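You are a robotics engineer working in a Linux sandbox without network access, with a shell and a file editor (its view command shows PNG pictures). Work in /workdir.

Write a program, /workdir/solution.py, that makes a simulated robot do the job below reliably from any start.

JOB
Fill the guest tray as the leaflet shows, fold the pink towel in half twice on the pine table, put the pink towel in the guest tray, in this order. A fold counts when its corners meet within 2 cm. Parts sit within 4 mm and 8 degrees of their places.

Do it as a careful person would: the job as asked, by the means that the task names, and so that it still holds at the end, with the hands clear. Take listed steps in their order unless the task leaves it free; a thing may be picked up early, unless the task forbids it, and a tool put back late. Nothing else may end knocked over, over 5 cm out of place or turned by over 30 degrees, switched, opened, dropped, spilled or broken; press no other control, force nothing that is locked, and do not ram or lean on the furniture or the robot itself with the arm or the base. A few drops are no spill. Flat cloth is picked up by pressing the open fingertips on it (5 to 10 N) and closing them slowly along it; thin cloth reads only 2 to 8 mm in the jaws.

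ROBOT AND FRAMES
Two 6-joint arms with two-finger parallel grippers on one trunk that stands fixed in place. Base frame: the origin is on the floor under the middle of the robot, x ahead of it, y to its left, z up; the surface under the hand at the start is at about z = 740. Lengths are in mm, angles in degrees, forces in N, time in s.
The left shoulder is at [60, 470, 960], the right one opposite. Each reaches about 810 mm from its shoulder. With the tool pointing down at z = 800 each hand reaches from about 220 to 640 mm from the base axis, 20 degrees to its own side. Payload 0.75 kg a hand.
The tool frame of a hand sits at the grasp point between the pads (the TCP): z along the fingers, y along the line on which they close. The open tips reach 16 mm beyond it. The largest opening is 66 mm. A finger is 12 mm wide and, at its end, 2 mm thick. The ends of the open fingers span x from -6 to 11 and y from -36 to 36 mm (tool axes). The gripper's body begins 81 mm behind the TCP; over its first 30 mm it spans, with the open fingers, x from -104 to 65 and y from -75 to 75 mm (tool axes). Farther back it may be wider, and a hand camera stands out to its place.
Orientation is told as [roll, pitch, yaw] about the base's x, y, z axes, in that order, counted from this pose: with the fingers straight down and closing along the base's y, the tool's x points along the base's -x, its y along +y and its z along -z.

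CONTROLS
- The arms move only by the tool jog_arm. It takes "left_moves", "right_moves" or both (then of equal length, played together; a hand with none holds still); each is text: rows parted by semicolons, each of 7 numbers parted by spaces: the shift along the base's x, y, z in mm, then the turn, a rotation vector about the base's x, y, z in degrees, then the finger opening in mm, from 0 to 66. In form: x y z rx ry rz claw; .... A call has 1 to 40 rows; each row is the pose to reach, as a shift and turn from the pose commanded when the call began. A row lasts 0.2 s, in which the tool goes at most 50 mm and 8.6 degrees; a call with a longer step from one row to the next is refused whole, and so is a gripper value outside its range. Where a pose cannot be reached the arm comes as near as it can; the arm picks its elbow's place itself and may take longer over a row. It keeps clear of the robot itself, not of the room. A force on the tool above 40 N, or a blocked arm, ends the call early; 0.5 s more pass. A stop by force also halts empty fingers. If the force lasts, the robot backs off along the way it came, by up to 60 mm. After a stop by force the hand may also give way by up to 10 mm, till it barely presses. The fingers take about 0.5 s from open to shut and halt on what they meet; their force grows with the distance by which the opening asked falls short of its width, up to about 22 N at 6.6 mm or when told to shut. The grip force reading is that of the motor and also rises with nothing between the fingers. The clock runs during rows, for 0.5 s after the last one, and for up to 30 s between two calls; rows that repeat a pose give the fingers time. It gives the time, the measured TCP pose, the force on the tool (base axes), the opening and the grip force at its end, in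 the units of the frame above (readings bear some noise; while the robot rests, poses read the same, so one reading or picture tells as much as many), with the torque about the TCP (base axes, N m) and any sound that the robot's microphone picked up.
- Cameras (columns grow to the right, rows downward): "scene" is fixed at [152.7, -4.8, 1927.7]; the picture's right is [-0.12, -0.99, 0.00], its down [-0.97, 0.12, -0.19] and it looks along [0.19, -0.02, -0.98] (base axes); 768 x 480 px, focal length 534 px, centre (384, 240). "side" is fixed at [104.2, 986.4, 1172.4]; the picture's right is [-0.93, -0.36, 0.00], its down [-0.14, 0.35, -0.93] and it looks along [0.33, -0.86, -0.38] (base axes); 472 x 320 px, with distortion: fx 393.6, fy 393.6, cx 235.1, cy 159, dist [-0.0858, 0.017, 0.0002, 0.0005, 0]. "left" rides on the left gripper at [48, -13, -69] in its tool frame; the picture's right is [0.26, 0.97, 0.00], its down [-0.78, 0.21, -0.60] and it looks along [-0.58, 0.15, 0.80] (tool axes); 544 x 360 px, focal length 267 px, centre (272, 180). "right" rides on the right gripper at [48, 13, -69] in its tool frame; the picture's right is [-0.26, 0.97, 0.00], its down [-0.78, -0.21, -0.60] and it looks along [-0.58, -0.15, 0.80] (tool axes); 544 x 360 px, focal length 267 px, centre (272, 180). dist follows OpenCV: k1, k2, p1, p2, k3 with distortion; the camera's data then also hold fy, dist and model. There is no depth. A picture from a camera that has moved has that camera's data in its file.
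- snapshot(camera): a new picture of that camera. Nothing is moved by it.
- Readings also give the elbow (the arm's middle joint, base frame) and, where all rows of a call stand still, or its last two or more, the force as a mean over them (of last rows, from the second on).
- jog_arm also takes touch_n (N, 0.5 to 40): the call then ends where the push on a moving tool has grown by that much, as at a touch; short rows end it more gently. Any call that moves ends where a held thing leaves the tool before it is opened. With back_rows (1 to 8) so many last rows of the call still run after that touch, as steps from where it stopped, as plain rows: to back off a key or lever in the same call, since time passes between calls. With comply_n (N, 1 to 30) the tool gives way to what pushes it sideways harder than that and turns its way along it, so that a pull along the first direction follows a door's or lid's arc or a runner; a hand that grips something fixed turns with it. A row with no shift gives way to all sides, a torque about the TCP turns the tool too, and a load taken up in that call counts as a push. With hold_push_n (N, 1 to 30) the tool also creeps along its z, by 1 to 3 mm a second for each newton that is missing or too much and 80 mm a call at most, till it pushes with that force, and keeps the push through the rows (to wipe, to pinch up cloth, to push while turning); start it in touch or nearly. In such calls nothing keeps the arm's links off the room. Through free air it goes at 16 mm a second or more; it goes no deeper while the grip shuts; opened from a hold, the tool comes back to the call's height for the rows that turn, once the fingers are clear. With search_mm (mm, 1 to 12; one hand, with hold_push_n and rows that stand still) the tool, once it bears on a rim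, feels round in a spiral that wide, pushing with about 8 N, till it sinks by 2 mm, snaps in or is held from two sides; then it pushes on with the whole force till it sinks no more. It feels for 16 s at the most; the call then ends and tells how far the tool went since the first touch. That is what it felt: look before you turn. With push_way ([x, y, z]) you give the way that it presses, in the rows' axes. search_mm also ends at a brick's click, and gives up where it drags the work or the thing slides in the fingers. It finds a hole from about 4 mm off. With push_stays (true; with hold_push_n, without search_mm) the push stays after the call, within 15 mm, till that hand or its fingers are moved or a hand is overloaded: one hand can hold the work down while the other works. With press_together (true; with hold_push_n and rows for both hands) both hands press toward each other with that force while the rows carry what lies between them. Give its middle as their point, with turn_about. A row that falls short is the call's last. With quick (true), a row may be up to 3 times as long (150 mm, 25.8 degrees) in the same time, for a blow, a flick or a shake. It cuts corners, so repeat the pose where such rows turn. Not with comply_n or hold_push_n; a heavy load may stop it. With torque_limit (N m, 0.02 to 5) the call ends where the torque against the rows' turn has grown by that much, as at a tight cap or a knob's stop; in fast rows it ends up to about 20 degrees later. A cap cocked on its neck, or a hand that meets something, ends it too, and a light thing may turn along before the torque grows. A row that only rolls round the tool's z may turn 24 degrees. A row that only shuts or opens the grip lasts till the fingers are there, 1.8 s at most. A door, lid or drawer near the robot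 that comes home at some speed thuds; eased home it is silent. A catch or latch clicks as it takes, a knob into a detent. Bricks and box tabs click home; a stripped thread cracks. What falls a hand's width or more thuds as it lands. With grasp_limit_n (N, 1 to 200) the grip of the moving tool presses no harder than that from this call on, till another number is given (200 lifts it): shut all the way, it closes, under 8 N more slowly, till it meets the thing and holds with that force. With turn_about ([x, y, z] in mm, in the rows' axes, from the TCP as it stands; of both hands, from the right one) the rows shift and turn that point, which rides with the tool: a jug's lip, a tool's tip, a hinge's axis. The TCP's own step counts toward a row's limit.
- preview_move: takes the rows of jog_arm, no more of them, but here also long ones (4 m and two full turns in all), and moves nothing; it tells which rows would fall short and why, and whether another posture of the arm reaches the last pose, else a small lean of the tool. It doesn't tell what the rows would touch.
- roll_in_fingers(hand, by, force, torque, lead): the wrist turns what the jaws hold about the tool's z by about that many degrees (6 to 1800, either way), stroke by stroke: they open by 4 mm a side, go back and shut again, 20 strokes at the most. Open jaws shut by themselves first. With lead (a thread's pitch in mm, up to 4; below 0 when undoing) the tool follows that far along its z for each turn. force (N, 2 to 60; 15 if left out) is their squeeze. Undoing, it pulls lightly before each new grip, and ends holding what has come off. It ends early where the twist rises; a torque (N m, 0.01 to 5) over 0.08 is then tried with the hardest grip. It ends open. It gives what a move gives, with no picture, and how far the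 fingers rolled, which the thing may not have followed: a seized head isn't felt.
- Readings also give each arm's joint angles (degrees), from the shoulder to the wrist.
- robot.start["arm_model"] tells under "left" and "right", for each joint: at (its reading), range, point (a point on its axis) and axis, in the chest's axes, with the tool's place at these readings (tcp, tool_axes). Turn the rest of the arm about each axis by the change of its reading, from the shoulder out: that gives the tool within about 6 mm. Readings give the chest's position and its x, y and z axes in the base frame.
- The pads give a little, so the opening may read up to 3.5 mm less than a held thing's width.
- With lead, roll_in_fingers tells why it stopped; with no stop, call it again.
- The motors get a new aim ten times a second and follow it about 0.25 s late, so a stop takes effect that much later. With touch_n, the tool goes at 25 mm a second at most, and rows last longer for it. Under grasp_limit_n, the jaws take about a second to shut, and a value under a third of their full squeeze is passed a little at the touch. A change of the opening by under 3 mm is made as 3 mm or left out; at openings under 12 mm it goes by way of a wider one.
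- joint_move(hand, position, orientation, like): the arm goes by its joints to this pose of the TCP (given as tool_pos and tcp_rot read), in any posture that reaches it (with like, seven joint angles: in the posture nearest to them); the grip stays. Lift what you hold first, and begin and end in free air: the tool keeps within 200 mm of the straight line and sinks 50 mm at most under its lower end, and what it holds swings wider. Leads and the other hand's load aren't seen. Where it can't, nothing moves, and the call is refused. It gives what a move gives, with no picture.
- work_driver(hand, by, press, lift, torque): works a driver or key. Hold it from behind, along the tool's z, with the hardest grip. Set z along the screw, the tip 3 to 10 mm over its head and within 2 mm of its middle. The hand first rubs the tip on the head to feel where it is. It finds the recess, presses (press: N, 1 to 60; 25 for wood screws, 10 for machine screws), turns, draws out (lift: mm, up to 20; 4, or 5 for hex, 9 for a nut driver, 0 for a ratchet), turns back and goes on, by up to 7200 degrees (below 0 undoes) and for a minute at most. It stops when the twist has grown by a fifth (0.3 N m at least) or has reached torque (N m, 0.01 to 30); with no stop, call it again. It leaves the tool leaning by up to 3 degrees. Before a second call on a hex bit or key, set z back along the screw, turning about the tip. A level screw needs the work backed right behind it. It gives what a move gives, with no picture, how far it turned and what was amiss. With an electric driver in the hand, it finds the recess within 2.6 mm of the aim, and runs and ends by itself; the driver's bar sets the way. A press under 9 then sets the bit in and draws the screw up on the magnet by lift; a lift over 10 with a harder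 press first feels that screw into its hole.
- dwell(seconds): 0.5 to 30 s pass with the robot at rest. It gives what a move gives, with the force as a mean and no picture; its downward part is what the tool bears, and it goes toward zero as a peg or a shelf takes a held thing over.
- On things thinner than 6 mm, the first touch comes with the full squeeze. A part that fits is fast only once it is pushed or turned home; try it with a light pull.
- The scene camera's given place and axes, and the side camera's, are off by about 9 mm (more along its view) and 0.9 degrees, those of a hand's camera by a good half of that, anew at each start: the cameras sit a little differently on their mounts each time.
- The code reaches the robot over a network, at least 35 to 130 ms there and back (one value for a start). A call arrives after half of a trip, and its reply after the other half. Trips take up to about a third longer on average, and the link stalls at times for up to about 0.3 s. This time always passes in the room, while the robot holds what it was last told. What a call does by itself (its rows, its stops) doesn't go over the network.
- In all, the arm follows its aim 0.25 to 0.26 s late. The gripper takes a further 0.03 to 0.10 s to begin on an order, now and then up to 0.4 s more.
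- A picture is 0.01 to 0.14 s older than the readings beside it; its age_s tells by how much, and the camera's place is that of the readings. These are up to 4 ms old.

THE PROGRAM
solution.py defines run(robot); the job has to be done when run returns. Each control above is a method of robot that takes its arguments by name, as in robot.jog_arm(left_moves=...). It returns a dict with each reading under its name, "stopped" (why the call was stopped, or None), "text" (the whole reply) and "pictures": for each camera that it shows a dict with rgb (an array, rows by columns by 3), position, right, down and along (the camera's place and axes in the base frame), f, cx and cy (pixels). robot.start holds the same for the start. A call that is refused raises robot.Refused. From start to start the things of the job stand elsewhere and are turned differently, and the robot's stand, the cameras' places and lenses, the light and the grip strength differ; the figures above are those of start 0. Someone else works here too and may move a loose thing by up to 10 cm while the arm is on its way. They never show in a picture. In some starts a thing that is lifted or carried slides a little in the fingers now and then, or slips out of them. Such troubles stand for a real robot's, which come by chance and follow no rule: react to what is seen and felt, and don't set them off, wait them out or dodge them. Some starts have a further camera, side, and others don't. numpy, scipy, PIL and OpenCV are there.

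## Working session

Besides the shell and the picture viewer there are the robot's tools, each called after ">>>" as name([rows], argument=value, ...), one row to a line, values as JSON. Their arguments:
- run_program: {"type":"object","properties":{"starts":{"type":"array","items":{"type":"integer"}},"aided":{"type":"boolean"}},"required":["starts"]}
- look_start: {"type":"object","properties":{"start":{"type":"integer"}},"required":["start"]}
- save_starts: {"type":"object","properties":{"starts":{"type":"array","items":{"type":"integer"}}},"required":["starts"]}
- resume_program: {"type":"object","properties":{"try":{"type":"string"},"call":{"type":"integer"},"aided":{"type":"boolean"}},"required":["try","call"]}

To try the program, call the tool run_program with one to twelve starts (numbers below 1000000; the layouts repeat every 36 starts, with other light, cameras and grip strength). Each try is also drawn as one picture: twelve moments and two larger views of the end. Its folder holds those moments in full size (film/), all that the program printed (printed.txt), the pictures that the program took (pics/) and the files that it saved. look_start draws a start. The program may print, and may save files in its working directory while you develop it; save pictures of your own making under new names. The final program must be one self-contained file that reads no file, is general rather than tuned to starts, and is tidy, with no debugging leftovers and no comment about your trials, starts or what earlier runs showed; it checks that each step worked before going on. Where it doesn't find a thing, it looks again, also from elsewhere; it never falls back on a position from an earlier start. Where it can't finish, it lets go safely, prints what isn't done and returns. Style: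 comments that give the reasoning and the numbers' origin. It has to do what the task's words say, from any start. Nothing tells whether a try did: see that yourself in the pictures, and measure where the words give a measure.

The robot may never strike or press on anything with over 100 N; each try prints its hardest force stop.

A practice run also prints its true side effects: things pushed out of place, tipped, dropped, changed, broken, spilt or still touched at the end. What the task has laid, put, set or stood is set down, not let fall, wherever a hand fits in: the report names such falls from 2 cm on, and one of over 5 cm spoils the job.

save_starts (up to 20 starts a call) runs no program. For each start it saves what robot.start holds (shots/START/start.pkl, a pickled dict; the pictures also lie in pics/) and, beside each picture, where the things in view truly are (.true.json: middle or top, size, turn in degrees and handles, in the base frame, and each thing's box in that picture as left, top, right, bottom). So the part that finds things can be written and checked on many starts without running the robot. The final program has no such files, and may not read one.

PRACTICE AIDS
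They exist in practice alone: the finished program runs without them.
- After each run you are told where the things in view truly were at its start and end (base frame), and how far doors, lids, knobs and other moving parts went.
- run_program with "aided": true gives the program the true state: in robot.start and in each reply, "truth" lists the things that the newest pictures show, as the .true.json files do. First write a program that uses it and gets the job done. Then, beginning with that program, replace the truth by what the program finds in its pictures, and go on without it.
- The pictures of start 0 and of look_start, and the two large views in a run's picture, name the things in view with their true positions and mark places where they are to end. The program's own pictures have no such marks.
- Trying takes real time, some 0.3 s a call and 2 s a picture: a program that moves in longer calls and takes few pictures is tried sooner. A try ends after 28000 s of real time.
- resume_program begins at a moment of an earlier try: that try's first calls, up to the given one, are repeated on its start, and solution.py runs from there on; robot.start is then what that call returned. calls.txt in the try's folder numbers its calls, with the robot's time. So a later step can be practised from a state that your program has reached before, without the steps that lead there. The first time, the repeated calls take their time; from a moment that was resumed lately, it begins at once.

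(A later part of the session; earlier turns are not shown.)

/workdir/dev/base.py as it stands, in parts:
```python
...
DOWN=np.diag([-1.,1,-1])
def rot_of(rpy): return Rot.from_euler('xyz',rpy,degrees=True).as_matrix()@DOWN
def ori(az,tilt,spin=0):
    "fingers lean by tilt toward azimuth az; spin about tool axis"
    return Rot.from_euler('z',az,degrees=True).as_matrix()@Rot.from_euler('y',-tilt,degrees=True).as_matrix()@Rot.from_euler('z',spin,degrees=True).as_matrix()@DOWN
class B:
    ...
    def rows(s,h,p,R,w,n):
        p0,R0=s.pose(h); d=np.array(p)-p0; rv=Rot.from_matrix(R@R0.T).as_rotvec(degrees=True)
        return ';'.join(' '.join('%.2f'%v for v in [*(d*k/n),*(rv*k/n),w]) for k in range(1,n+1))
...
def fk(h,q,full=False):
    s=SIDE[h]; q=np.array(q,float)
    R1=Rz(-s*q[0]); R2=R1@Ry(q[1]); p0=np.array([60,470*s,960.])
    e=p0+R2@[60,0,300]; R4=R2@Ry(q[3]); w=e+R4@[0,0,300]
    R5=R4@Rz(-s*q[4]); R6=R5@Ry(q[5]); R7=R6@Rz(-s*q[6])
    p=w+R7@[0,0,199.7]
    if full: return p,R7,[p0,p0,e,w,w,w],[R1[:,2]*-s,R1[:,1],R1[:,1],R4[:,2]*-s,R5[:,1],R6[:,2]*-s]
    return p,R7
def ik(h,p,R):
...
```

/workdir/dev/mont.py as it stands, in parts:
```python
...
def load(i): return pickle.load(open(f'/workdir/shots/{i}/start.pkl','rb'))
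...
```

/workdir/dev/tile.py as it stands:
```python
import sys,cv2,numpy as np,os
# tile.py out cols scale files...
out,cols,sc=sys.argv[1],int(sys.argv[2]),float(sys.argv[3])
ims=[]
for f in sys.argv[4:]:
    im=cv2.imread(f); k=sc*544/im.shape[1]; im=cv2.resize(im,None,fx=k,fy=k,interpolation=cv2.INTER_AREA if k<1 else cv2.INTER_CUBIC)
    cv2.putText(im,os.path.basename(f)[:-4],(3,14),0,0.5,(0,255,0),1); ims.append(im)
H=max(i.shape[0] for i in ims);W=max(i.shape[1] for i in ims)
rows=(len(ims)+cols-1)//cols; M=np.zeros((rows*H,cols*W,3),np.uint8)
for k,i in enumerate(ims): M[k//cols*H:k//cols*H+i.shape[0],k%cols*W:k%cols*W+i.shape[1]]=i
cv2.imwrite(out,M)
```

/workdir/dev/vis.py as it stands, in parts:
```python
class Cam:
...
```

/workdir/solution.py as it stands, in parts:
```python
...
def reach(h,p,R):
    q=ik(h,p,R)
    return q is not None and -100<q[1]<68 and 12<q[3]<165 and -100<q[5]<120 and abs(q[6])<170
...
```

```bash
cd /workdir; sed -i 's/^TP=.*/TP=dict(zi=11.5,bx=89.4,by=-95.8,br=28.3,sx=10.3,sy1=-74,sy2=-117.5,sr=16.3,rx0=-123.8,rx1=-35.7,ry0=-125.4,ry1=-65.8,ox=140,oy=146,oz=24)/' dev/vis.py; python3 dev/t1.py | tail -1; cat > dev/t2.py <<'E'
exec(open('/workdir/dev/base.py').read());exec(open('/workdir/dev/vis.py').read())
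np.set_printoptions(linewidth=200,suppress=True,precision=2)
D=pickle.load(open('/workdir/view/D.pkl','rb'))
def mk(d): c=Cam.__new__(Cam); c.__dict__=d; return c
def RV(v): return Rot.from_rotvec(v,degrees=True).as_matrix()
def feats(d):
    h=d['h']; q=np.array(d['last'][h+'_joint angles']); p,R,P,A=fk(h,q,True)
    com=[(P[1]+P[2])/2,(P[2]+P[3])/2,P[3]+R@[-15,0,100]]; ms=[1.2,1.0,1.0]; first=[0,0,1,2,2,2]
    g=np.array([sum(m*np.cross(c-P[j],[0,0,-9.81e-3])@A[j] for c,m in zip(com[first[j]:],ms[first[j]:])) for j in range(6)])
    F=np.array(d['last'][h+'_contact_force']);M=np.array(d['last'][h+'_ft_torque'])
    tau=np.array([(np.cross(p-P[j],F)*1e-3+M)@A[j] for j in range(6)])
    return q,p,R,P,A,g,tau
for i in(0,4,7):
  for h in('right','left'):
    G=[d for d in D if d['i']==i and d['h']==h and np.median(abs(d['res']))<.42]
    for d in G:
        d['F']=feats(d); d['C']=mk(d['cam']); d['C0']=mk(d['c0']); H=d['J'].T@d['J']; 
        cov=np.linalg.inv(H)*1.0**2+np.diag([.05]*3+[.3]*3)**2; d['W']=np.linalg.cholesky(np.linalg.inv(cov)).T
    def model(x,d,kind):
        q,p,R,P,A,g,tau=d['F']; c0=d['C0']; Rc=R.T@c0.R; pc=R.T@(c0.P-p); dq=np.zeros(6); k=6
        if 'off' in kind: dq=dq+x[k:k+6]; k+=6
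        if 'grav' in kind: dq=dq+x[k:k+6]*g; k+=6
        if 'sign' in kind: dq=dq+x[k:k+6]*np.tanh(g*10); k+=6
        if 'fric' in kind: dq=dq+x[k:k+6]*tau/np.array([1,1,1,.1,.1,.1]); k+=6
        p,R=fk(h,q+np.insert(dq,2,0))
        if 'wrot' in kind: R=RV(x[k:k+3])@R; k+=3
        if 'wpos' in kind: p=p+x[k:k+3]; k+=3
        return p+R@(pc+x[3:6]),R@RV(x[:3])@Rc
    def err(x,d,kind):
        P,R=model(x,d,kind); return np.r_[Rot.from_matrix(R@d['C'].R.T).as_rotvec(degrees=True),P-d['C'].P]
    for kind in(('wrot','wpos'),('off',),('off','grav'),('off','sign'),('off','fric'),('off','grav','fric')):
        n=6+sum(3 if k[0]=='w' else 6 for k in kind)
        r=least_squares(lambda x:np.r_[np.concatenate([d['W']@err(x,d,kind) for d in G]),x[:3]/(5 if 'wrot' in kind else .5),x[3:]/4],np.zeros(n),loss='soft_l1')
        E=np.array([err(r.x,d,kind) for d in G]); print(i,h,len(G),kind,'cost %.0f'%r.cost,np.median(abs(E),0),r.x if h=='right' else '')
E
python3 dev/t2.py
```

```text
80 {'zi': 12.15, 'bx': 89.49, 'by': -95.87, 'br': 28.28, 'sx': 10.64, 'sy1': -74.08, 'sy2': -117.41, 'sr': 16.31, 'rx0': -123.21, 'rx1': -35.28, 'ry0': -125.49, 'ry1': -65.66, 'oy': 145.78, 'oz': 23.88} 0.19770992086995476
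0 right 27 ('wrot', 'wpos') cost 629 [0.35 0.45 0.38 1.49 2.37 1.16] [-0.91  0.63  4.13 -2.01  4.35 -2.06 -3.3  -2.73  4.48  2.79  1.41 -1.32]
0 right 27 ('off',) cost 272 [0.24 0.21 0.2  1.03 1.81 1.48] [ 0.   -0.08 -0.   -0.83  2.26  1.69  1.78 -0.3   0.07 -3.46 -0.54  2.88]
0 right 27 ('off', 'grav') cost 240 [0.19 0.22 0.16 1.95 1.63 1.2 ] [-0.03  0.12 -0.02 -1.23  2.4   2.55  1.73 -0.1   2.31 -3.46 -0.35  2.87 -0.   -0.06 -0.59  0.11  0.11 -1.58]
0 right 27 ('off', 'sign') cost 267 [0.24 0.22 0.18 1.11 1.81 1.43] [-0.02 -0.06 -0.   -0.97  2.26  1.66  1.79 -0.54  0.05 -3.5  -0.53  2.92  0.    0.23  0.05  0.07 -0.03 -0.24]
0 right 27 ('off', 'fric') cost 252 [0.32 0.18 0.22 1.21 1.82 1.34] [-0.03 -0.01  0.01 -1.13  2.02  1.69  1.85 -0.35  0.13 -3.5  -0.58  2.97 -0.52 -0.14  0.02  0.09 -0.   -0.24]
0 right 27 ('off', 'grav', 'fric') cost 223 [0.3  0.13 0.16 1.89 1.75 1.11] [-0.14  0.11  0.   -1.43  1.6   2.29  1.92 -0.21  2.25 -3.56 -0.43  3.09  0.   -0.04 -0.55 -0.04  0.25 -2.27 -0.54 -0.23  0.02  0.08 -0.   -0.23]
0 left 15 ('wrot', 'wpos') cost 250 [0.2  0.18 0.51 6.9  2.45 1.14] 
0 left 15 ('off',) cost 145 [0.4  0.31 0.52 5.68 1.36 2.26] 
0 left 15 ('off', 'grav') cost 140 [0.39 0.31 0.53 4.63 1.67 2.18] 
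0 left 15 ('off', 'sign') cost 144 [0.38 0.31 0.49 5.79 1.42 2.09] 
0 left 15 ('off', 'fric') cost 142 [0.41 0.31 0.49 5.62 1.39 1.63] 
0 left 15 ('off', 'grav', 'fric') cost 136 [0.4  0.36 0.48 4.53 1.39 2.23] 
4 right 27 ('wrot', 'wpos') cost 195 [0.28 0.43 0.26 2.14 2.51 2.06] [-0.17 -0.01  0.47  1.36 -2.29  3.68  0.21  0.15 -0.11 -0.2  -0.59  1.84]
4 right 27 ('off',) cost 178 [0.15 0.23 0.2  1.18 1.53 1.47] [-0.1   0.22  0.02 -0.05 -2.3   3.86  0.02 -0.8   0.54  0.1  -0.12  0.51]
4 right 27 ('off', 'grav') cost 173 [0.21 0.23 0.19 1.3  1.4  1.41] [-0.06  0.23  0.01  0.11 -2.38  3.51  0.04 -0.58  0.62  0.15 -0.16  0.56 -0.   -0.02 -0.03 -0.35 -0.11 -1.3 ]
4 right 27 ('off', 'sign') cost 176 [0.17 0.23 0.19 1.18 1.51 1.46] [-0.09  0.22  0.02 -0.04 -2.3   3.78  0.03 -0.4   0.28  0.12 -0.15  0.52 -0.   -0.4   0.28 -0.04  0.   -0.19]
4 right 27 ('off', 'fric') cost 174 [0.16 0.25 0.23 1.13 1.67 1.47] [-0.09  0.21  0.02 -0.01 -2.37  4.01  0.04 -0.8   0.49  0.11 -0.08  0.52  0.   -0.05 -0.01 -0.02  0.   -0.1 ]
4 right 27 ('off', 'grav', 'fric') cost 169 [0.19 0.25 0.2  1.37 1.43 1.38] [-0.03  0.25  0.01  0.12 -2.47  3.69  0.05 -0.6   0.59  0.19 -0.14  0.57 -0.   -0.02 -0.03 -0.47 -0.08 -0.85 -0.03 -0.07  0.   -0.02  0.   -0.07]
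4 left 15 ('wrot', 'wpos') cost 222 [0.36 0.6  0.67 3.37 3.17 4.76] 
4 left 15 ('off',) cost 100 [0.18 0.27 0.19 1.89 0.97 2.25] 
4 left 15 ('off', 'grav') cost 82 [0.17 0.14 0.21 2.37 0.99 2.06] 
4 left 15 ('off', 'sign') cost 90 [0.18 0.17 0.19 2.72 0.8  2.42] 
4 left 15 ('off', 'fric') cost 97 [0.17 0.19 0.09 1.85 1.03 2.13] 
4 left 15 ('off', 'grav', 'fric') cost 79 [0.13 0.15 0.22 2.41 1.11 1.97] 
7 right 27 ('wrot', 'wpos') cost 287 [0.27 0.31 0.27 1.7  2.01 0.77] [-0.2  -0.83  1.58  4.06  8.21  5.67 -1.94 -0.45  1.16 -0.62 -2.23  6.58]
7 right 27 ('off',) cost 176 [0.3  0.33 0.15 1.92 1.27 0.95] [ 0.09 -0.7  -0.03  3.4   7.04  0.64  0.43 -0.11 -0.13 -1.46  1.06  1.11]
7 right 27 ('off', 'grav') cost 170 [0.24 0.33 0.15 1.99 1.13 0.93] [ 0.11 -0.74 -0.03  3.67  7.01  0.99  0.42  0.13 -0.01 -1.43  1.14  1.09 -0.   -0.03 -0.05 -0.01  0.07 -0.79]
7 right 27 ('off', 'sign') cost 174 [0.31 0.32 0.16 1.88 1.26 0.96] [ 0.1  -0.71 -0.03  3.41  7.01  1.08  0.45 -0.07 -0.09 -1.46  1.11  1.13 -0.   -0.07 -0.09  0.01  0.05 -0.2 ]
7 right 27 ('off', 'fric') cost 173 [0.28 0.33 0.16 1.91 1.44 0.92] [ 0.09 -0.71 -0.03  3.41  6.93  0.66  0.45 -0.1  -0.15 -1.46  1.07  1.13  0.05  0.02 -0.03  0.    0.   -0.09]
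7 right 27 ('off', 'grav', 'fric') cost 169 [0.24 0.34 0.15 1.93 1.02 0.89] [ 0.11 -0.74 -0.03  3.6   7.    1.19  0.43  0.08 -0.01 -1.44  1.18  1.1  -0.   -0.03 -0.06  0.08  0.11 -0.81  0.06 -0.   -0.01  0.   -0.   -0.12]
7 left 15 ('wrot', 'wpos') cost 359 [0.45 0.56 0.6  5.45 1.37 1.95] 
7 left 15 ('off',) cost 100 [0.31 0.64 0.29 6.69 1.27 3.8 ] 
7 left 15 ('off', 'grav') cost 97 [0.3  0.72 0.31 6.78 1.16 3.65] 
7 left 15 ('off', 'sign') cost 99 [0.31 0.61 0.28 6.96 1.23 3.8 ] 
7 left 15 ('off', 'fric') cost 95 [0.26 0.64 0.29 6.59 1.14 3.42] 
7 left 15 ('off', 'grav', 'fric') cost 89 [0.25 0.7  0.31 7.08 0.97 2.78] 
```

```bash
cd /workdir
cat dev/base.py > solution.py; cat >> solution.py <<'E'
def run(robot):
    rng=np.random.default_rng(1); log=[]
    cmd={}
    def rec(tag,r): log.append((tag,{h:cmd[h].copy() for h in cmd},{k:v for k,v in r.items() if k!='pictures'})); pickle.dump(log,open('log.pkl','wb'))
    def jm(h,p,R):
        r=robot.joint_move(hand=h,position=list(p),orientation=list(Rot.from_matrix(R@DOWN).as_euler('xyz',degrees=True))); cmd[h]=ik(h,p,R); rec('jm',r)
    def jq(tag,dq,n,hold=0):
        a={}
        for h in dq:
            p0,R0=fk(h,cmd[h]); rows=[]
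            for k in list(range(1,n+1))+[n]*hold:
                p,R=fk(h,cmd[h]+np.insert(dq[h],2,0)*k/n); rows.append(' '.join('%.3f'%v for v in[*(p-p0),*Rot.from_matrix(R@R0.T).as_rotvec(degrees=True),66]))
            cmd[h]=cmd[h]+np.insert(dq[h],2,0); a[h+'_moves']=';'.join(rows)
        rec(tag,robot.jog_arm(**a))
    rec('start',robot.start)
    for pr,Rr,pl,Rl in(([400,-420,900],ori(0,0),[560,160,930],ori(-32,25)),([470,-20,930],ori(48,35),[300,480,900],ori(0,0))):
        jm('left',pl,Rl); jm('right',pr,Rr)
        for t in(.5,1,3): rec('dwell',robot.dwell(seconds=t))
        s=np.array([1,-1,1,1,1,1.])
        for d in[3,0,.2,.2,.2,.2,.5,.5,-.4,-.4,-.4,-.4,-.4,-.4,-.4,-.4,-.4,-1,0,0,-2,2,2,0]:
            jq('step %g'%d,{'left':s*d,'right':s*d},2)
        for k in range(10):
            d=rng.uniform(2,5,6)*rng.choice([-1,1],6); n=rng.choice([3,6]); jq('rand %d'%n,{'left':d,'right':d},n); jq('back %d'%n,{'left':-d,'right':-d},n,2)
E
```

```text
(no output)
```

>>> run_program(starts=[4], aided=true)

```text
start 4: the program ran to its end; ended at 139 s after 98 calls; force stops 0; side effects: none; picture: runs/005_start4/film.png
truly, at the start (base frame, mm): soap dish middle [551.0, 453.0, 750.0], turned 176.0 degrees; guest soap middle [316.0, 325.0, 752.0], turned 105.0 degrees; tumbler middle [638.0, 233.0, 784.0], turned 129.0 degrees; guest lotion middle [389.0, 279.0, 780.0], turned -3.0 degrees; guest shampoo middle [430.0, 379.0, 780.0], turned -54.0 degrees; pink towel middle [373.0, 56.0, 760.0], its own corners [[255.0, 74.0, 743.0], [342.0, -9.0, 743.0], [492.0, -76.0, 743.0], [277.0, 60.0, 775.0]], 29% lying open; pine table top [565.0, 0.0, 740.0], turned -90.0 degrees; guest tray top [395.0, -238.0, 745.0], turned -90.0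 degrees; guest tray middle [395.0, -285.0, 752.0], turned -90.0 degrees
truly, at the end (base frame, mm): soap dish middle [551.0, 453.0, 750.0], turned 176.0 degrees; guest soap middle [316.0, 325.0, 752.0], turned 105.0 degrees; tumbler middle [638.0, 233.0, 784.0], turned 129.0 degrees; guest lotion middle [389.0, 279.0, 780.0], turned -3.0 degrees; guest shampoo middle [430.0, 379.0, 780.0], turned -54.0 degrees; pink towel middle [373.0, 56.0, 760.0], its own corners [[255.0, 74.0, 743.0], [342.0, -9.0, 743.0], [492.0, -76.0, 743.0], [277.0, 60.0, 775.0]], 29% lying open; pine table top [565.0, 0.0, 740.0], turned -90.0 degrees; guest tray top [395.0, -238.0, 745.0], turned -90.0 degrees; guest tray middle [395.0, -285.0, 752.0], turned -90.0 degrees; leaflet middle [709.0, -278.0, 873.0], turned -84.0 degrees
```

```bash
cd /workdir; cat > dev/t3.py <<'E'
exec(open('/workdir/dev/base.py').read())
np.set_printoptions(linewidth=200,suppress=True,precision=2,floatmode='fixed',sign=' ')
L=pickle.load(open('/workdir/runs/005_start4/log.pkl','rb')); h='left'; J=[0,1,3,4,5,6]
for tag,cmd,r in L[:38]+L[50:54]:
    if h not in cmd: continue
    q=np.array(r[h+'_joint angles']); p,R,P,A=fk(h,q,True); q2=ik(h,r[h+'_tool_pos'],rot_of(r[h+'_tcp_rot']))
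    F=np.array(r[h+'_contact_force']);M=np.array(r[h+'_ft_torque'])
    tau=np.array([(np.cross(p-P[j],F)*1e-3+M)@A[j] for j in range(6)])
    print('%-9s %5.1f'%(tag,r['time']),(cmd[h]-q)[J],tau,np.round(np.array(r[h+'_tool_pos'])-fk(h,cmd[h])[0]).astype(int))
E
python3 dev/t3.py
```

```text
jm          1.6 [ 0.17 -0.43 -0.57  0.13 -1.00 -0.49] [ 0.11  1.63  3.39  0.03  2.10  0.00] [-4  5 -9]
jm          4.2 [ 0.07 -0.63 -0.37  0.23 -0.50 -0.39] [-0.27  0.58  2.38  0.01  1.69  0.05] [-3  3 -9]
dwell       5.3 [ 0.07 -0.63 -0.37  0.23 -0.50 -0.39] [-0.48 -0.09  1.47 -0.08  1.23  0.04] [-3  3 -9]
dwell       6.9 [ 0.07 -0.63 -0.27  0.23 -0.50 -0.39] [ 0.15  0.15  1.45  0.08  1.12  0.04] [-2  2 -9]
dwell      10.4 [ 0.07 -0.73 -0.17  0.23 -0.50 -0.39] [ 0.01 -0.22  0.92  0.06  0.82  0.03] [-2  2 -9]
step 3     11.4 [ 0.17 -2.73  0.03  0.23  0.10  0.31] [-0.38 -0.02 -2.62 -0.13 -2.05 -0.04] [  0   3 -27]
step 0     12.4 [ 0.17 -2.73 -0.07  0.13  0.00  0.21] [-0.14 -0.58 -3.05 -0.05 -2.20 -0.06] [ -1   3 -27]
step 0.2   13.4 [ 0.17 -2.83  0.03  0.23  0.10  0.21] [-0.27 -0.03 -2.45 -0.10 -1.95 -0.05] [  0   3 -27]
step 0.2   14.5 [ 0.27 -2.93  0.23  0.23  0.10  0.31] [-0.33 -0.21 -2.70 -0.11 -2.06 -0.04] [  1   3 -27]
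step 0.2   15.6 [ 0.07 -2.83  0.13  0.33  0.10  0.21] [-0.05 -0.14 -2.57 -0.05 -2.00 -0.07] [  0   2 -26]
step 0.2   16.5 [ 0.17 -2.63 -0.07  0.33  0.30  0.41] [-0.59  0.14 -2.45 -0.20 -1.94 -0.04] [  0   3 -26]
step 0.5   17.5 [ 0.27 -2.93  0.43  0.13 -0.20  0.61] [-0.25  0.50 -1.66 -0.09 -1.53 -0.03] [  1   3 -26]
step 0.5   18.5 [ 0.17 -2.83  0.33  0.33 -0.10  0.11] [-0.10 -0.29 -3.00 -0.03 -2.24 -0.04] [  1   2 -25]
step -0.4  19.5 [-0.13 -2.43 -0.07 -0.07 -0.40 -0.09] [-0.30  0.90 -0.82 -0.03 -0.86  0.03] [ -4   1 -24]
step -0.4  20.5 [-0.33 -2.03 -0.17  0.13 -0.60 -0.39] [ 0.29  1.59  1.95  0.07  0.81  0.04] [ -5   0 -21]
step -0.4  21.5 [-0.33 -1.53 -0.37  0.13 -0.30 -0.39] [ 0.20  0.89  2.13  0.09  1.30  0.06] [ -5   0 -18]
step -0.4  22.4 [-0.03 -1.13 -0.57 -0.27 -0.40 -0.09] [-0.06  0.95  2.12 -0.03  1.32  0.02] [ -5   2 -15]
step -0.4  23.5 [-0.13 -0.73 -0.67 -0.17 -0.20 -0.09] [ 0.04  0.68  1.73  0.03  1.13  0.02] [ -5   1 -12]
step -0.4  24.5 [-0.13 -0.43 -0.67 -0.37 -0.50 -0.09] [ 0.01  0.62  2.60  0.07  1.84  0.07] [-5  1 -9]
step -0.4  25.5 [-0.13 -0.43 -0.57 -0.27 -0.50 -0.09] [ 0.27  0.91  2.82  0.09  1.94  0.06] [-5  1 -9]
step -0.4  26.5 [-0.13 -0.53 -0.37 -0.27 -0.50 -0.09] [ 0.50  0.69  2.51  0.12  1.77  0.01] [-5  1 -9]
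step -0.4  27.7 [-0.03 -0.73 -0.27 -0.27 -0.30 -0.09] [ 0.08  0.14  1.40  0.05  1.12  0.02] [-3  1 -9]
step -1    28.7 [-0.13 -0.33 -0.97 -0.17 -0.10  0.11] [ 0.06  0.44  2.78  0.00  2.05 -0.00] [-6  1 -9]
step 0     29.6 [-0.13 -0.33 -0.77  0.03 -0.10  0.01] [ 0.28  1.21  3.07  0.11  1.97  0.01] [-5  1 -9]
step 0     30.6 [-0.13 -0.33 -0.77  0.03 -0.10  0.01] [ 0.19  0.80  2.54  0.10  1.69  0.01] [-4  1 -9]
step -2    31.6 [-0.23 -0.43 -0.67  0.13 -0.60 -0.49] [ 0.30  1.37  3.23  0.16  2.09  0.06] [-6  1 -9]
step 2     32.8 [ 0.17 -2.53  0.23  0.43  0.00  0.21] [-0.36 -0.23 -2.52 -0.18 -1.94 -0.04] [  1   3 -24]
step 2     33.7 [ 0.27 -2.73  0.33  0.13 -0.10  0.51] [-0.48  0.14 -2.44 -0.12 -2.00 -0.01] [  1   3 -25]
step 0     34.7 [ 0.17 -2.73  0.33  0.13 -0.20  0.31] [-0.59 -0.23 -2.82 -0.18 -2.16 -0.02] [  0   2 -25]
rand 3     35.9 [-0.17 -0.48 -0.31 -0.22 -0.36  0.28] [ 0.55  1.17  2.90  0.26  1.77  0.01] [-4  0 -7]
back 3     37.5 [ 0.07 -3.23  0.83  0.43 -0.80 -0.59] [-0.19  0.00 -2.82 -0.04 -2.09 -0.00] [  0   2 -28]
rand 3     38.9 [-0.20 -0.61 -0.66 -0.24 -0.31  0.37] [-0.19  0.39  2.01 -0.01  1.48  0.01] [ -5   0 -10]
back 3     40.5 [ 0.27 -3.03  0.23  0.13  0.20 -0.09] [-0.54  0.16 -2.58 -0.18 -2.09 -0.02] [  1   3 -28]
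rand 6     42.2 [-0.22 -0.48 -0.61  0.28 -0.16 -0.28] [ 0.61  0.86  3.07  0.02  2.03 -0.03] [-4  1 -8]
back 6     44.4 [ 0.17 -2.73  0.13  0.03 -0.30  0.21] [-0.62 -0.32 -2.90 -0.10 -2.04  0.01] [ -1   3 -27]
rand 6     46.2 [-0.24 -0.38  0.27 -0.24 -0.43  0.35] [-0.07 -2.27 -2.19 -0.00 -0.76  0.02] [-2 -2 -2]
back 6     48.4 [ 0.17 -3.03 -0.47  0.23 -0.20 -0.09] [ 0.09  2.42  1.51 -0.07  0.23 -0.05] [ -3   5 -33]
jm         69.8 [-0.39 -1.61  0.43 -0.00  0.08  0.01] [ 0.10  0.03 -1.62  0.16 -1.21  0.04] [ 1 -2 -5]
jm         71.3 [-0.29 -1.51  0.23 -0.00  0.08  0.01] [-0.02 -0.25 -1.96  0.07 -1.27  0.05] [ 0 -1 -5]
dwell      72.4 [-0.29 -1.51  0.23 -0.00  0.08  0.01] [ 0.01 -0.10 -1.87  0.08 -1.29  0.02] [ 0 -1 -5]
dwell      74.0 [-0.29 -1.41  0.13 -0.00  0.08  0.01] [ 0.25  0.05 -1.52  0.20 -1.18 -0.01] [-1 -1 -6]
```

```bash
cd /workdir; cat > dev/t3.py <<'E'
exec(open('/workdir/dev/base.py').read())
np.set_printoptions(linewidth=200,suppress=True,precision=2,floatmode='fixed',sign=' ')
L=pickle.load(open('/workdir/runs/005_start4/log.pkl','rb')); J=[0,1,3,4,5,6]
for h in('left','right'):
  for a,b in((30,50),(79,99)):
    E=[];S=[];G=[]
    for k in range(a,min(b,len(L))):
        q=np.array(L[k][2][h+'_joint angles']); E.append((L[k][1][h]-q)[J]); S.append((q-L[k-1][2][h+'_joint angles'])[J]); G.append(q)
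    E=np.array(E);S=np.array(S); p,R,P,A=fk(h,np.mean(G,0),True)
    print(h,np.mean(G,0),'r elbow/wrist/tcp',[round(np.linalg.norm((x-P[0])[:2])) for x in(P[2],P[3],p)])
    for sg in(1,-1): print('  ',sg,np.array([E[S[:,j]*sg>.5,j].mean() for j in range(6)]),np.array([E[S[:,j]*sg>.5,j].std() for j in range(6)]))
# exact command tracking in run 004 is possible from calls? 
E
python3 dev/t3.py; head -c 600 runs/004_start0/calls.txt
```

```text
left [ 32.70  33.60   0.00  72.45   1.95  54.45   2.36] r elbow/wrist/tcp [216, 504, 571]
   1 [ 0.20 -0.37  0.35  0.28 -0.02  0.25] [ 0.09  0.15  0.35  0.16  0.24  0.16]
   -1 [-0.20 -2.95 -0.49 -0.11 -0.56 -0.15] [ 0.03  0.20  0.45  0.12  0.24  0.20]
left [ -0.58 -14.64   0.00 138.52   2.67  59.32  -0.58] r elbow/wrist/tcp [18, 231, 220]
   1 [ 0.23  0.08  0.29  0.18  0.06  0.23] [ 0.09  0.15  0.14  0.11  0.19  0.17]
   -1 [-0.18 -1.39 -0.65 -0.16 -0.36 -0.03] [ 0.16  0.14  0.10  0.14  0.11  0.21]
right [   9.27    5.30    0.00  117.64    1.97   61.79   10.93] r elbow/wrist/tcp [87, 339, 323]
   1 [ 0.17 -0.03  0.12  0.15  0.10  0.30] [ 0.12  0.19  0.20  0.12  0.10  0.19]
   -1 [-0.13 -1.84 -0.67 -0.28 -0.27 -0.03] [ 0.12  0.10  0.18  0.14  0.18  0.17]
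right [ 49.43  31.04   0.00  77.91   2.96  40.32   1.29] r elbow/wrist/tcp [206, 490, 592]
   1 [ 0.19 -0.42  0.03  0.33  0.04  0.17] [ 0.07  0.13  0.12  0.18  0.28  0.19]
   -1 [-0.22 -2.87 -0.65 -0.09 -0.26 -0.23] [ 0.07  0.09  0.28  0.17  0.09  0.17]
1 1.4 s jog_arm
2 3.9 s jog_arm
3 4.0 s snapshot
4 7.3 s jog_arm
5 7.4 s snapshot
6 10.2 s jog_arm
7 10.2 s snapshot
8 13.2 s jog_arm
9 13.3 s snapshot
10 14.2 s jog_arm
11 14.9 s jog_arm
12 15.0 s snapshot
13 18.8 s jog_arm
14 18.8 s snapshot
15 21.4 s jog_arm
16 21.5 s snapshot
17 22.4 s jog_arm
18 22.5 s snapshot
19 24.5 s jog_arm
20 24.5 s snapshot
21 25.3 s jog_arm
22 26.1 s jog_arm
23 26.2 s snapshot
24 28.6 s jog_arm
25 28.6 s snapshot
26 30.6 s jog_arm
27 30.7 s snapshot
28 32.6 s jog_arm
29 32.7 s snapshot
30 34.5 s jog_arm
31 34.5 s snapshot
32 35.3 s jog_arm
33 36.1 s jog_arm
34 36.
```

```bash
cd /workdir; mkdir -p src
cat > src/10_motion.py <<'E'
import copy
import itertools

import cv2
import numpy as np
from scipy import ndimage, optimize
from scipy.spatial import ConvexHull
from scipy.spatial.transform import Rotation

TABLE_Z = 740.0
UP = np.array([0.0, 0.0, 1.0])


class Failed(Exception):
    """A step that did not work out; the message says which."""


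# --------------------------------------------------------------------------
# Geometry and kinematics
# --------------------------------------------------------------------------

DOWN = np.diag([-1.0, 1.0, -1.0])    # tool axes at roll = pitch = yaw = 0
# Link sizes, read off robot.start["arm_model"].
UPPER_ARM = np.array([60.0, 0.0, 300.0])
FOREARM = 300.0
WRIST_TO_TCP = 199.7
TIP = 16.0                           # the fingertips reach this far past the TCP
OPEN = 66.0


def unit(v):
    v = np.asarray(v, float)
    return v / (np.linalg.norm(v, axis=-1, keepdims=True) + 1e-12)


def norm(v):
    return float(np.linalg.norm(v))


def wrap(angle, period=360.0):
    return (angle + period / 2) % period - period / 2


def heading(v):
    return float(np.degrees(np.arctan2(v[1], v[0])))


def toward(angle):
    a = np.radians(angle)
    return np.array([np.cos(a), np.sin(a), 0.0])


def at_height(p, z):
    return np.array([p[0], p[1], z], float)


def rot_z(angle):
    c, s = np.cos(np.radians(angle)), np.sin(np.radians(angle))
    return np.array([[c, -s, 0], [s, c, 0], [0, 0, 1]])


def rot_y(angle):
    c, s = np.cos(np.radians(angle)), np.sin(np.radians(angle))
    return np.array([[c, 0, s], [0, 1, 0], [-s, 0, c]])


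def rot_vec(v):
    return cv2.Rodrigues(np.radians(np.asarray(v, float)))[0]


def turn_between(a, b):
    """Rotation vector in degrees, base axes, that takes axes a to axes b."""
    return Rotation.from_matrix(b @ a.T).as_rotvec(degrees=True)


def tool_axes(yaw, tilt=0.0, spin=0.0):
    """Fingers lean by tilt toward the heading yaw. Without spin they close
    level, across that heading, and the hand's camera looks along it."""
    return rot_z(yaw) @ rot_y(-tilt) @ rot_z(spin) @ DOWN


class Hand:
    """One arm: its kinematics, what has been learnt about its errors, and
    its latest readings."""

    def __init__(self, name, start):
        self.name = name
        self.side = 1 if name == "left" else -1
        self.shoulder = (np.array(start["arm_model"][name]["point"][1])
                         + start["chest position"])
        self.zero = np.zeros(6)          # true joint angles minus read ones
        self.mount = np.zeros(6)         # the camera's turn and shift, tool axes
        self.lag = np.zeros(6)           # commanded joint angles minus read ones
        self.lag_bias = np.zeros((2, 6))
        self.opening = OPEN              # as commanded
        self.read(start)

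    def read(self, reply):
        axes = Rotation.from_euler("xyz", reply[self.name + "_tcp_rot"], degrees=True).as_matrix() @ DOWN
        rough = np.delete(reply[self.name + "_joint angles"], 2)
        # The tool's pose is told more finely than the joints, except with the arm straight.
        fine = self.joints(reply[self.name + "_tool_pos"], axes, rough)
        self.q = fine if fine is not None and np.abs(fine - rough).max() < 1 else rough
        self.width = reply[self.name + "_width"]
        self.force = np.array(reply[self.name + "_contact_force"])

    def chain(self, q):
        """Elbow, wrist, TCP and tool axes at the joint angles q."""
        axes = rot_z(-self.side * q[0]) @ rot_y(q[1])
        elbow = self.shoulder + axes @ UPPER_ARM
        axes = axes @ rot_y(q[2])
        wrist = elbow + FOREARM * axes[:, 2]
        axes = axes @ rot_z(-self.side * q[3]) @ rot_y(q[4]) @ rot_z(-self.side * q[5])
        return elbow, wrist, wrist + WRIST_TO_TCP * axes[:, 2], axes

    def tool(self, q):
        return self.chain(q)[2:]

    def joints(self, p, axes, like=None):
        """Joint angles for a tool pose, elbow up, or None beyond the reach."""
        w = np.asarray(p) - WRIST_TO_TCP * axes[:, 2] - self.shoulder
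        d, upper = norm(w), norm(UPPER_ARM)
        if not 60 < d < upper + FOREARM:
            return None
        aim = np.degrees(np.arctan2(norm(w[:2]), w[2]))
        lift = aim - np.degrees(np.arccos((upper ** 2 + d * d - FOREARM ** 2) / (2 * upper * d))
                                + np.arctan2(UPPER_ARM[0], UPPER_ARM[2]))
        fore = aim + np.degrees(np.arccos((FOREARM ** 2 + d * d - upper ** 2) / (2 * FOREARM * d)))
        m = (rot_z(heading(w)) @ rot_y(fore)).T @ axes
        roll, pitch = heading(m[:, 2]), np.degrees(np.arccos(np.clip(m[2, 2], -1, 1)))
        spin = heading(((rot_z(roll) @ rot_y(pitch)).T @ m)[:, 0])
        s = -self.side
        q = np.array([s * heading(w), lift, fore - lift, s * roll, pitch, s * spin])
        if like is not None and abs(wrap(q[3] - like[3])) > 90:
            q[3:] = wrap(q[3] + 180), -q[4], wrap(q[5] + 180)    # the mirrored wrist
        return q

    def can_reach(self, p, axes):
        """Within the joint ranges of arm_model by a margin, and off the
        straight elbow and straight wrist, where small moves need large turns."""
        q = self.joints(p, axes)
        if q is None:
            return False
        q = q - self.zero
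        return bool(-45 < q[1] < 66 and 26 < q[2] < 160 and abs(q[3]) < 100
                    and 10 < q[4] < 120 and abs(q[5]) < 168)

    def pose(self):
        """Where the TCP truly is, and the tool's axes."""
        return self.tool(self.q + self.zero)

    @property
    def place(self):
        return self.pose()[0]

    @property
    def axes(self):
        return self.pose()[1]

    def bearing(self, p):
        return heading(np.asarray(p)[:2] - self.shoulder[:2])

    def lag_band(self, q):
        """Command minus angle at which each joint slides backward (row 0) and
        forward (row 1). Measured by stepping the joints to and fro; the
        shoulder's share grows with the lever of the arm's weight."""
        elbow, wrist = self.chain(q)[:2]
        lever = norm((elbow - self.shoulder)[:2]) + norm((wrist - self.shoulder)[:2])
        return self.lag_bias + [[-0.17, -0.5 - 0.0033 * lever, -0.6, -0.17, -0.33, -0.12],
                                [0.17, 0.3 - 0.00103 * lever, 0.18, 0.17, 0.02, 0.2]]


def blend(a, b, t):
    """The pose a fraction t of the straight way from pose a to pose b."""
    return a[0] + t * (np.asarray(b[0]) - a[0]), rot_vec(t * turn_between(a[1], b[1])) @ a[1]


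def rows_needed(a, b, step, turn=7.0):
    return max(1, int(np.ceil(max(norm(np.asarray(b[0]) - a[0]) / step, norm(turn_between(a[1], b[1])) / turn))))


class Rig:
    """Moves the hands through true poses and takes pictures."""

    def __init__(self, robot):
        self.robot = robot
        self.left, self.right = Hand("left", robot.start), Hand("right", robot.start)
        self.hands = (self.left, self.right)
        self.stopped = None

    def note(self, reply):
        for hand in self.hands:
            hand.read(reply)
        self.stopped = reply["stopped"]
        self.time = reply["time"]

    def play(self, paths, free=True, **options):
        """Run each hand through its list of poses, one pose a row; a third
        entry in a pose sets the opening. Every joint is commanded ahead of
        its aim by the lag at which it begins to slide, since the dead band
        would otherwise cost up to 25 mm at the tool."""
        commands, ways = {}, {}
        for hand, path in paths.items():
            q, lag, way = hand.q, hand.lag, np.zeros(6)
            commands[hand] = [(*hand.tool(q + lag), hand.opening)]
            for pose in path:
                aim = hand.joints(pose[0], pose[1], q + hand.zero)
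                if aim is None:
                    raise Failed("the %s hand cannot reach %s" % (hand.name, np.round(pose[0])))
                aim = aim - hand.zero
                step = aim - q
                way = np.where(np.abs(step) > 0.06, np.sign(step), way)
                q = np.where(np.abs(step) > 0.06, aim, q)
                band = hand.lag_band(q)
                lag = np.where(way > 0, band[1], np.where(way < 0, band[0], np.clip(lag, *band)))
                opening = pose[2] if len(pose) > 2 else commands[hand][-1][2]
                commands[hand].append((*hand.tool(q + lag), opening))
            ways[hand] = (q + lag, way, q - hand.q)
        self.send(commands, options)
        for hand, (command, way, moved) in ways.items():
            band = hand.lag_band(hand.q)
            hand.lag = command - hand.q
            if self.stopped or options.get("hold_push_n"):
                # The command was cut short; take the joints as still sliding.
                hand.lag = np.where(way > 0, band[1], band[0])
            elif free:
                for j in np.flatnonzero((np.abs(moved) > 1) & (way * moved > 0)):
                    k = int(way[j] > 0)
                    hand.lag_bias[k, j] += 0.2 * np.clip(hand.lag[j] - band[k, j], -0.6, 0.6)

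    def send(self, commands, options):
        """Send lists of commanded poses, each beginning with the present one."""
        fine = {hand: poses[:1] for hand, poses in commands.items()}
        stretch = 3 if options.get("quick") else 1
        for k in range(1, len(next(iter(commands.values())))):
            # A row may go 50 mm and 8.6 degrees at most.
            n = max(rows_needed(c[k - 1], c[k], 49 * stretch, 8.4 * stretch) for c in commands.values())
            for hand, c in commands.items():
                fine[hand] += [(*blend(c[k - 1], c[k], i / n), c[k][2]) for i in range(1, n + 1)]
        for first in range(0, len(next(iter(fine.values()))) - 1, 40):
            rows = {}
            for hand, poses in fine.items():
                p0, axes0, _ = poses[first]
                part = poses[first + 1:first + 41]
                rows[hand.name + "_moves"] = "; ".join(
                    " ".join("%.3f" % v for v in (*(p - p0), *turn_between(axes0, axes), opening))
                    for p, axes, opening in part)
                hand.opening = part[-1][2]
            self.note(self.robot.jog_arm(**rows, **options))
            if self.stopped:
                return

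    def move(self, goals, step=35.0, free=True, **options):
        """Move in straight lines through each hand's list of poses, the hands
        in step, by about `step` mm a row, easing into the last pose."""
        paths = {hand: [] for hand in goals}
        last = {hand: hand.pose() for hand in goals}
        legs = len(next(iter(goals.values())))
        for k in range(legs):
            n = max(rows_needed(last[hand], poses[k], step) for hand, poses in goals.items())
            parts = np.arange(1, n + 1) / n
            if k == legs - 1 and max(norm(poses[k][0] - last[hand][0]) for hand, poses in goals.items()) > 12 * n:
                parts = np.insert(parts, n - 1, 1 - 0.3 / n)
            for hand, poses in goals.items():
                paths[hand] += [blend(last[hand], poses[k], t) + tuple(poses[k][2:]) for t in parts]
                last[hand] = poses[k]
        self.play(paths, free, **options)

    def settle(self, goals, within=1.0, tries=3):
        """Step each hand onto its pose until it is no further off than `within`."""
        for _ in range(tries):
            off = {hand: [pose] for hand, pose in goals.items() if norm(hand.place - pose[0]) > within}
            if not off:
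                return
            self.move(off, 20)

    def grip(self, openings, rows=3, **options):
        """Change the openings evenly over some rows; the arms keep their push."""
        commands = {}
        for hand, opening in openings.items():
            pose = hand.tool(hand.q + hand.lag)
            first = hand.width if opening > hand.opening else hand.opening
            commands[hand] = [(*pose, w) for w in np.linspace(np.clip(first, 0, OPEN), opening, rows + 1)]
        command = {hand: hand.q + hand.lag for hand in openings}
        self.send(commands, options)
        for hand in openings:
            hand.lag = command[hand] - hand.q
E
cat > dev/hooks.py <<'E'

# ---- dev hooks
import pickle, time
np.set_printoptions(linewidth=200,suppress=True,precision=1)
_log=open('log.txt','w')
def log(*a): print(*a,file=_log,flush=True)
def truth(r,name='pink towel'):
    for t in r.get('truth',[]):
        if t['name']==name and 'top' not in t: return t
E
cat > dev/exp1.py <<'E'
def lean(hand,p,yaw=None,least=0):
    yaw=hand.bearing(p) if yaw is None else yaw
    for t in range(least,95,3):
        if hand.can_reach(p,tool_axes(yaw,t)): return tool_axes(yaw,t)
    raise Failed('reach %s'%p)
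def run(robot):
    g=Rig(robot); L,R=g.left,g.right
    R.zero=np.array([0.43,-0.11,-0.13,-1.46,1.06,1.11])
    def see(*cams):
        for c in cams: r=robot.snapshot(camera=c)
        t=truth(r); log('t',g.time,'towel',t and (t['own_corners'],t['lies_open']),'L',L.place,L.width,'R',R.place,R.width); return np.array(t['own_corners']) if t else None
    def go(goals,**k):
        g.move(goals,**k)
        for h,p in goals.items(): log(h.name,'err',h.place-p[-1][0],'lag',h.lag,'F',h.force,g.stopped)
    def pinch(h,p,axes,press=10):
        z=TABLE_Z+TIP*-axes[2,2]+6*np.hypot(*axes[:2,2])
        go({h:[(at_height(p,z+70),axes),(at_height(p,z+25),axes)]}); g.settle({h:(at_height(p,z+25),axes)})
        go({h:[(at_height(p,z-press),axes)]},step=10,free=False); see(h.name)
        g.grip({h:0},8); log('width',h.width,h.place); see(h.name)
    c=np.array(truth(robot.start)['own_corners']); mid=np.array(truth(robot.start)['centre'])
    log(robot.preview_move(right_moves='0 0 0 0 0 0 66')['text'])
    p=c[2]+unit(mid-c[2])*18; a=lean(R,at_height(p,750))
    go({R:[(at_height(p,900),a)],L:[(np.array([330,450,1050.]),tool_axes(-40,30))]})
    pinch(R,p,a)
    top=np.array([420,60,1330.]); go({R:[(at_height(p,950),a),(top,lean(R,top,least=60))]})
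    robot.dwell(seconds=1); see('left','side','scene')
    q=np.array([400,-150,800.]); go({R:[(np.array([420,200,1200.]),lean(R,[420,200,1200.],least=60)),(np.array([410,100,1000.]),lean(R,[410,100,1000.],least=45)),(np.array([400,-20,850.]),tool_axes(55,30)),(q,tool_axes(55,30))]},step=30)
    c=see('left','side','scene')
    p=c[0]+unit(q-c[0])*[1,1,0]*18; a=lean(L,at_height(p,750),-75)
    go({L:[(at_height(p,900),a)]}); pinch(L,p,a)
    hl,hr=np.array([480,350,1080.]),np.array([480,-130,1080.])
    go({L:[(at_height(p,900),a),(hl,tool_axes(-75,30))],R:[(at_height(q,900),R.axes),(hr,tool_axes(60,35))]})
    see('side','scene')
    go({L:[(hl+[0,15,0],L.axes)],R:[(hr-[0,15,0],R.axes)]},step=5); see('side','scene')
    go({L:[(np.array([500,400,980.]),tool_axes(-75,20)),(np.array([270,400,775.]),tool_axes(-75,0))],R:[(np.array([500,-90,980.]),tool_axes(60,35)),(np.array([270,-90,785.]),tool_axes(70,10))]},step=25)
    see('side','scene')
E
cat > dev/build.sh <<'E'
#!/bin/bash
# build.sh [dev files appended after hooks]
cd /workdir; if [ $# -gt 0 ]; then cat src/*.py dev/hooks.py "$@" > solution.py; else cat src/*.py > solution.py; fi; python3 -m py_compile solution.py
E
chmod +x dev/build.sh; dev/build.sh dev/exp1.py
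```

```text
(no output)
```

>>> run_program(starts=[7], aided=true)

```text
start 7: the program crashed; ended at 17 s after 10 calls; force stops 0; side effects: guest towel is still touched; picture: runs/006_start7/film.png
truly, at the start (base frame, mm): soap dish middle [499.0, 442.0, 750.0], turned 77.0 degrees; guest soap middle [341.0, 387.0, 752.0], turned 7.0 degrees; tumbler middle [638.0, 513.0, 784.0], turned 89.0 degrees; guest lotion middle [339.0, 515.0, 780.0], turned -90.0 degrees; guest shampoo middle [276.0, 421.0, 780.0], turned 64.0 degrees; pink towel middle [404.0, 92.0, 759.0], its own corners [[292.0, 125.0, 743.0], [365.0, 35.0, 743.0], [524.0, -40.0, 743.0], [308.0, 100.0, 789.0]], 28% lying open; pine table top [565.0, 50.0, 740.0], turned -90.0 degrees; guest tray top [395.0, -188.0, 745.0], turned -90.0 degrees; guest tray middle [395.0, -235.0, 752.0], turned -90.0 degrees; leaflet middle [696.0, -243.0, 873.0], turned -90.0 degrees
truly, at the end (base frame, mm): soap dish middle [499.0, 442.0, 750.0], turned 77.0 degrees; guest soap middle [341.0, 387.0, 752.0], turned 7.0 degrees; tumbler middle [638.0, 513.0, 784.0], turned 89.0 degrees; guest lotion middle [339.0, 515.0, 780.0], turned -90.0 degrees; guest shampoo middle [276.0, 421.0, 780.0], turned 64.0 degrees; pink towel middle [409.0, 88.0, 757.0], its own corners [[292.0, 125.0, 743.0], [364.0, 35.0, 743.0], [519.0, -16.0, 757.0], [311.0, 91.0, 788.0]], 30% lying open; pine table top [565.0, 50.0, 740.0], turned -90.0 degrees; guest tray top [395.0, -188.0, 745.0], turned -90.0 degrees; guest tray middle [395.0, -235.0, 752.0], turned -90.0 degrees; leaflet middle [696.0, -243.0, 873.0], turned -90.0 degrees
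Traceback (most recent call last):
  File "solution.py", line 321, in run
    top=np.array([420,60,1330.]); go({R:[(at_height(p,950),a),(top,lean(R,top,least=60))]})
                                  ~~^^^^^^^^^^^^^^^^^^^^^^^^^^^^^^^^^^^^^^^^^^^^^^^^^^^^^^^
  File "solution.py", line 309, in go
    g.move(goals,**k)
    ~~~~~~^^^^^^^^^^^
  File "solution.py", line 267, in move
    self.play(paths, free, **options)
    ~~~~~~~~~^^^^^^^^^^^^^^^^^^^^^^^^
  File "solution.py", line 209, in play
    raise Failed("the %s hand cannot reach %s" % (hand.name, np.round(pose[0])))
<run_path>.Failed: the right hand cannot reach [512. -27. 950.]
```

```bash
cd /workdir; cut -c1-250 runs/006_start7/log.txt; python3 - <<'E'
import re
s=open('/workdir/src/10_motion.py').read()
s=s.replace('''    def pose(self):
        """Where the TCP''','''    def leaned(self, p, axes):
        """These tool axes, leant away from the shoulder no more than it takes
        to bring p within reach. The wrist then comes up to 200 mm nearer."""
        outward = unit(np.asarray(p) - self.shoulder)
        pivot = unit(np.cross(axes[:, 2], outward))
        for angle in np.arange(0, np.degrees(np.arccos(np.clip(axes[:, 2] @ outward, -1, 1))) + 1):
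            leant = rot_vec(angle * pivot) @ axes
            q = self.joints(p, leant)
            if q is not None and q[1] - self.zero[1] < 67.5 and q[2] > 22:
                return leant
        raise Failed("the %s hand cannot reach %s" % (self.name, np.round(p)))

    def pose(self):
        """Where the TCP''')
s=s.replace('''                aim = hand.joints(pose[0], pose[1], q + hand.zero)
                if aim is None:
                    raise Failed("the %s hand cannot reach %s" % (hand.name, np.round(pose[0])))
                aim = aim - hand.zero
''','''                aim = hand.joints(pose[0], hand.leaned(pose[0], pose[1]), q + hand.zero) - hand.zero
''')
open('/workdir/src/10_motion.py','w').write(s)
E
dev/build.sh dev/exp1.py
```

```text
every row is in reach
right err [ 2.2  1.9 13.6] lag [ 0.3 -1.   2.7 -1.3 -2.3  0.6] F [-1.6 -1.7  1.9] None
left err [-0.3  0.4  6.9] lag [ 0.4 -0.9  0.8 -0.5 -1.   0.1] F [5.7 0.4 3.6] None
right err [ 1.3  1.5 15.9] lag [ 0.6  1.2 -0.7 -1.8 -0.4  1.2] F [0.8 1.6 1.8] None
right err [ 1.8  1.5 16.1] lag [ 0.5  1.8 -1.6 -2.1 -0.2  1.7] F [-5.8 -4.8  6. ] None
t 9.2 towel ([[292.0, 125.0, 743.0], [365.0, 35.0, 743.0], [525.0, -33.0, 744.0], [308.0, 100.0, 789.0]], 0.29) L [ 328.9  450.7 1056. ] 66.1 R [513.8 -25.2 763.1] 66.1
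width 6.1 [513.4 -22.3 763. ]
t 16.8 towel ([[292.0, 125.0, 743.0], [364.0, 35.0, 743.0], [519.0, -16.0, 757.0], [311.0, 91.0, 788.0]], 0.3) L [ 328.6  450.8 1056. ] 66.1 R [513.4 -22.3 763. ] 6.1
```

>>> run_program(starts=[7], aided=true)

```text
start 7: the program crashed; ended at 24 s after 15 calls; force stops 0; side effects: guest towel is still touched; picture: runs/007_start7/film.png
truly, at the start (base frame, mm): soap dish middle [499.0, 442.0, 750.0], turned 77.0 degrees; guest soap middle [341.0, 387.0, 752.0], turned 7.0 degrees; tumbler middle [638.0, 513.0, 784.0], turned 89.0 degrees; guest lotion middle [339.0, 515.0, 780.0], turned -90.0 degrees; guest shampoo middle [276.0, 421.0, 780.0], turned 64.0 degrees; pink towel middle [404.0, 92.0, 759.0], its own corners [[292.0, 125.0, 743.0], [365.0, 35.0, 743.0], [524.0, -40.0, 743.0], [308.0, 100.0, 789.0]], 28% lying open; pine table top [565.0, 50.0, 740.0], turned -90.0 degrees; guest tray top [395.0, -188.0, 745.0], turned -90.0 degrees; guest tray middle [395.0, -235.0, 752.0], turned -90.0 degrees; leaflet middle [696.0, -243.0, 873.0], turned -90.0 degrees
truly, at the end (base frame, mm): soap dish middle [499.0, 442.0, 750.0], turned 77.0 degrees; guest soap middle [341.0, 387.0, 752.0], turned 7.0 degrees; tumbler middle [638.0, 513.0, 784.0], turned 89.0 degrees; guest lotion middle [339.0, 515.0, 780.0], turned -90.0 degrees; guest shampoo middle [276.0, 421.0, 780.0], turned 64.0 degrees; pink towel middle [446.0, 87.0, 1080.0], its own corners [[470.0, 56.0, 834.0], [519.0, 79.0, 939.0], [438.0, 81.0, 1317.0], [436.0, 41.0, 1082.0]], 10% lying open; pine table top [565.0, 50.0, 740.0], turned -90.0 degrees; guest tray top [395.0, -188.0, 745.0], turned -90.0 degrees
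Traceback (most recent call last):
  File "solution.py", line 332, in run
    q=np.array([400,-150,800.]); go({R:[(np.array([420,200,1200.]),lean(R,[420,200,1200.],least=60)),(np.array([410,100,1000.]),lean(R,[410,100,1000.],least=45)),(np.array([400,-20,850.]),tool_axes(55,30)),(q,tool_axes(55,30))]},step=30)
                                                                   ~~~~^^^^^^^^^^^^^^^^^^^^^^^^^^^^
  File "solution.py", line 310, in lean
    raise Failed('reach %s'%p)
<run_path>.Failed: reach [420, 200, 1200.0]
```

```bash
cd /workdir; cut -c1-250 runs/007_start7/log.txt | tail -3; python3 dev/tile.py view/a.png 3 1.1 $(ls runs/007_start7/pics/*.png | tail -5)
```

```text
t 17.0 towel ([[292.0, 125.0, 743.0], [365.0, 35.0, 743.0], [515.0, -23.0, 743.0], [311.0, 92.0, 788.0]], 0.3) L [ 328.5  450.6 1056.3] 66.1 R [513.3 -22.  763.2] 7.2
right err [ 6.7  7.1 -2.8] lag [  0.6  -9.4  17.7  -2.1 -10.1   1.1] F [-1.  -1.1 -0.3] None
t 21.8 towel ([[471.0, 55.0, 834.0], [519.0, 79.0, 939.0], [438.0, 81.0, 1317.0], [436.0, 41.0, 1082.0]], 0.1) L [ 328.4  450.6 1056.4] 66.1 R [ 426.7   67.1 1327.2] 3.8
```

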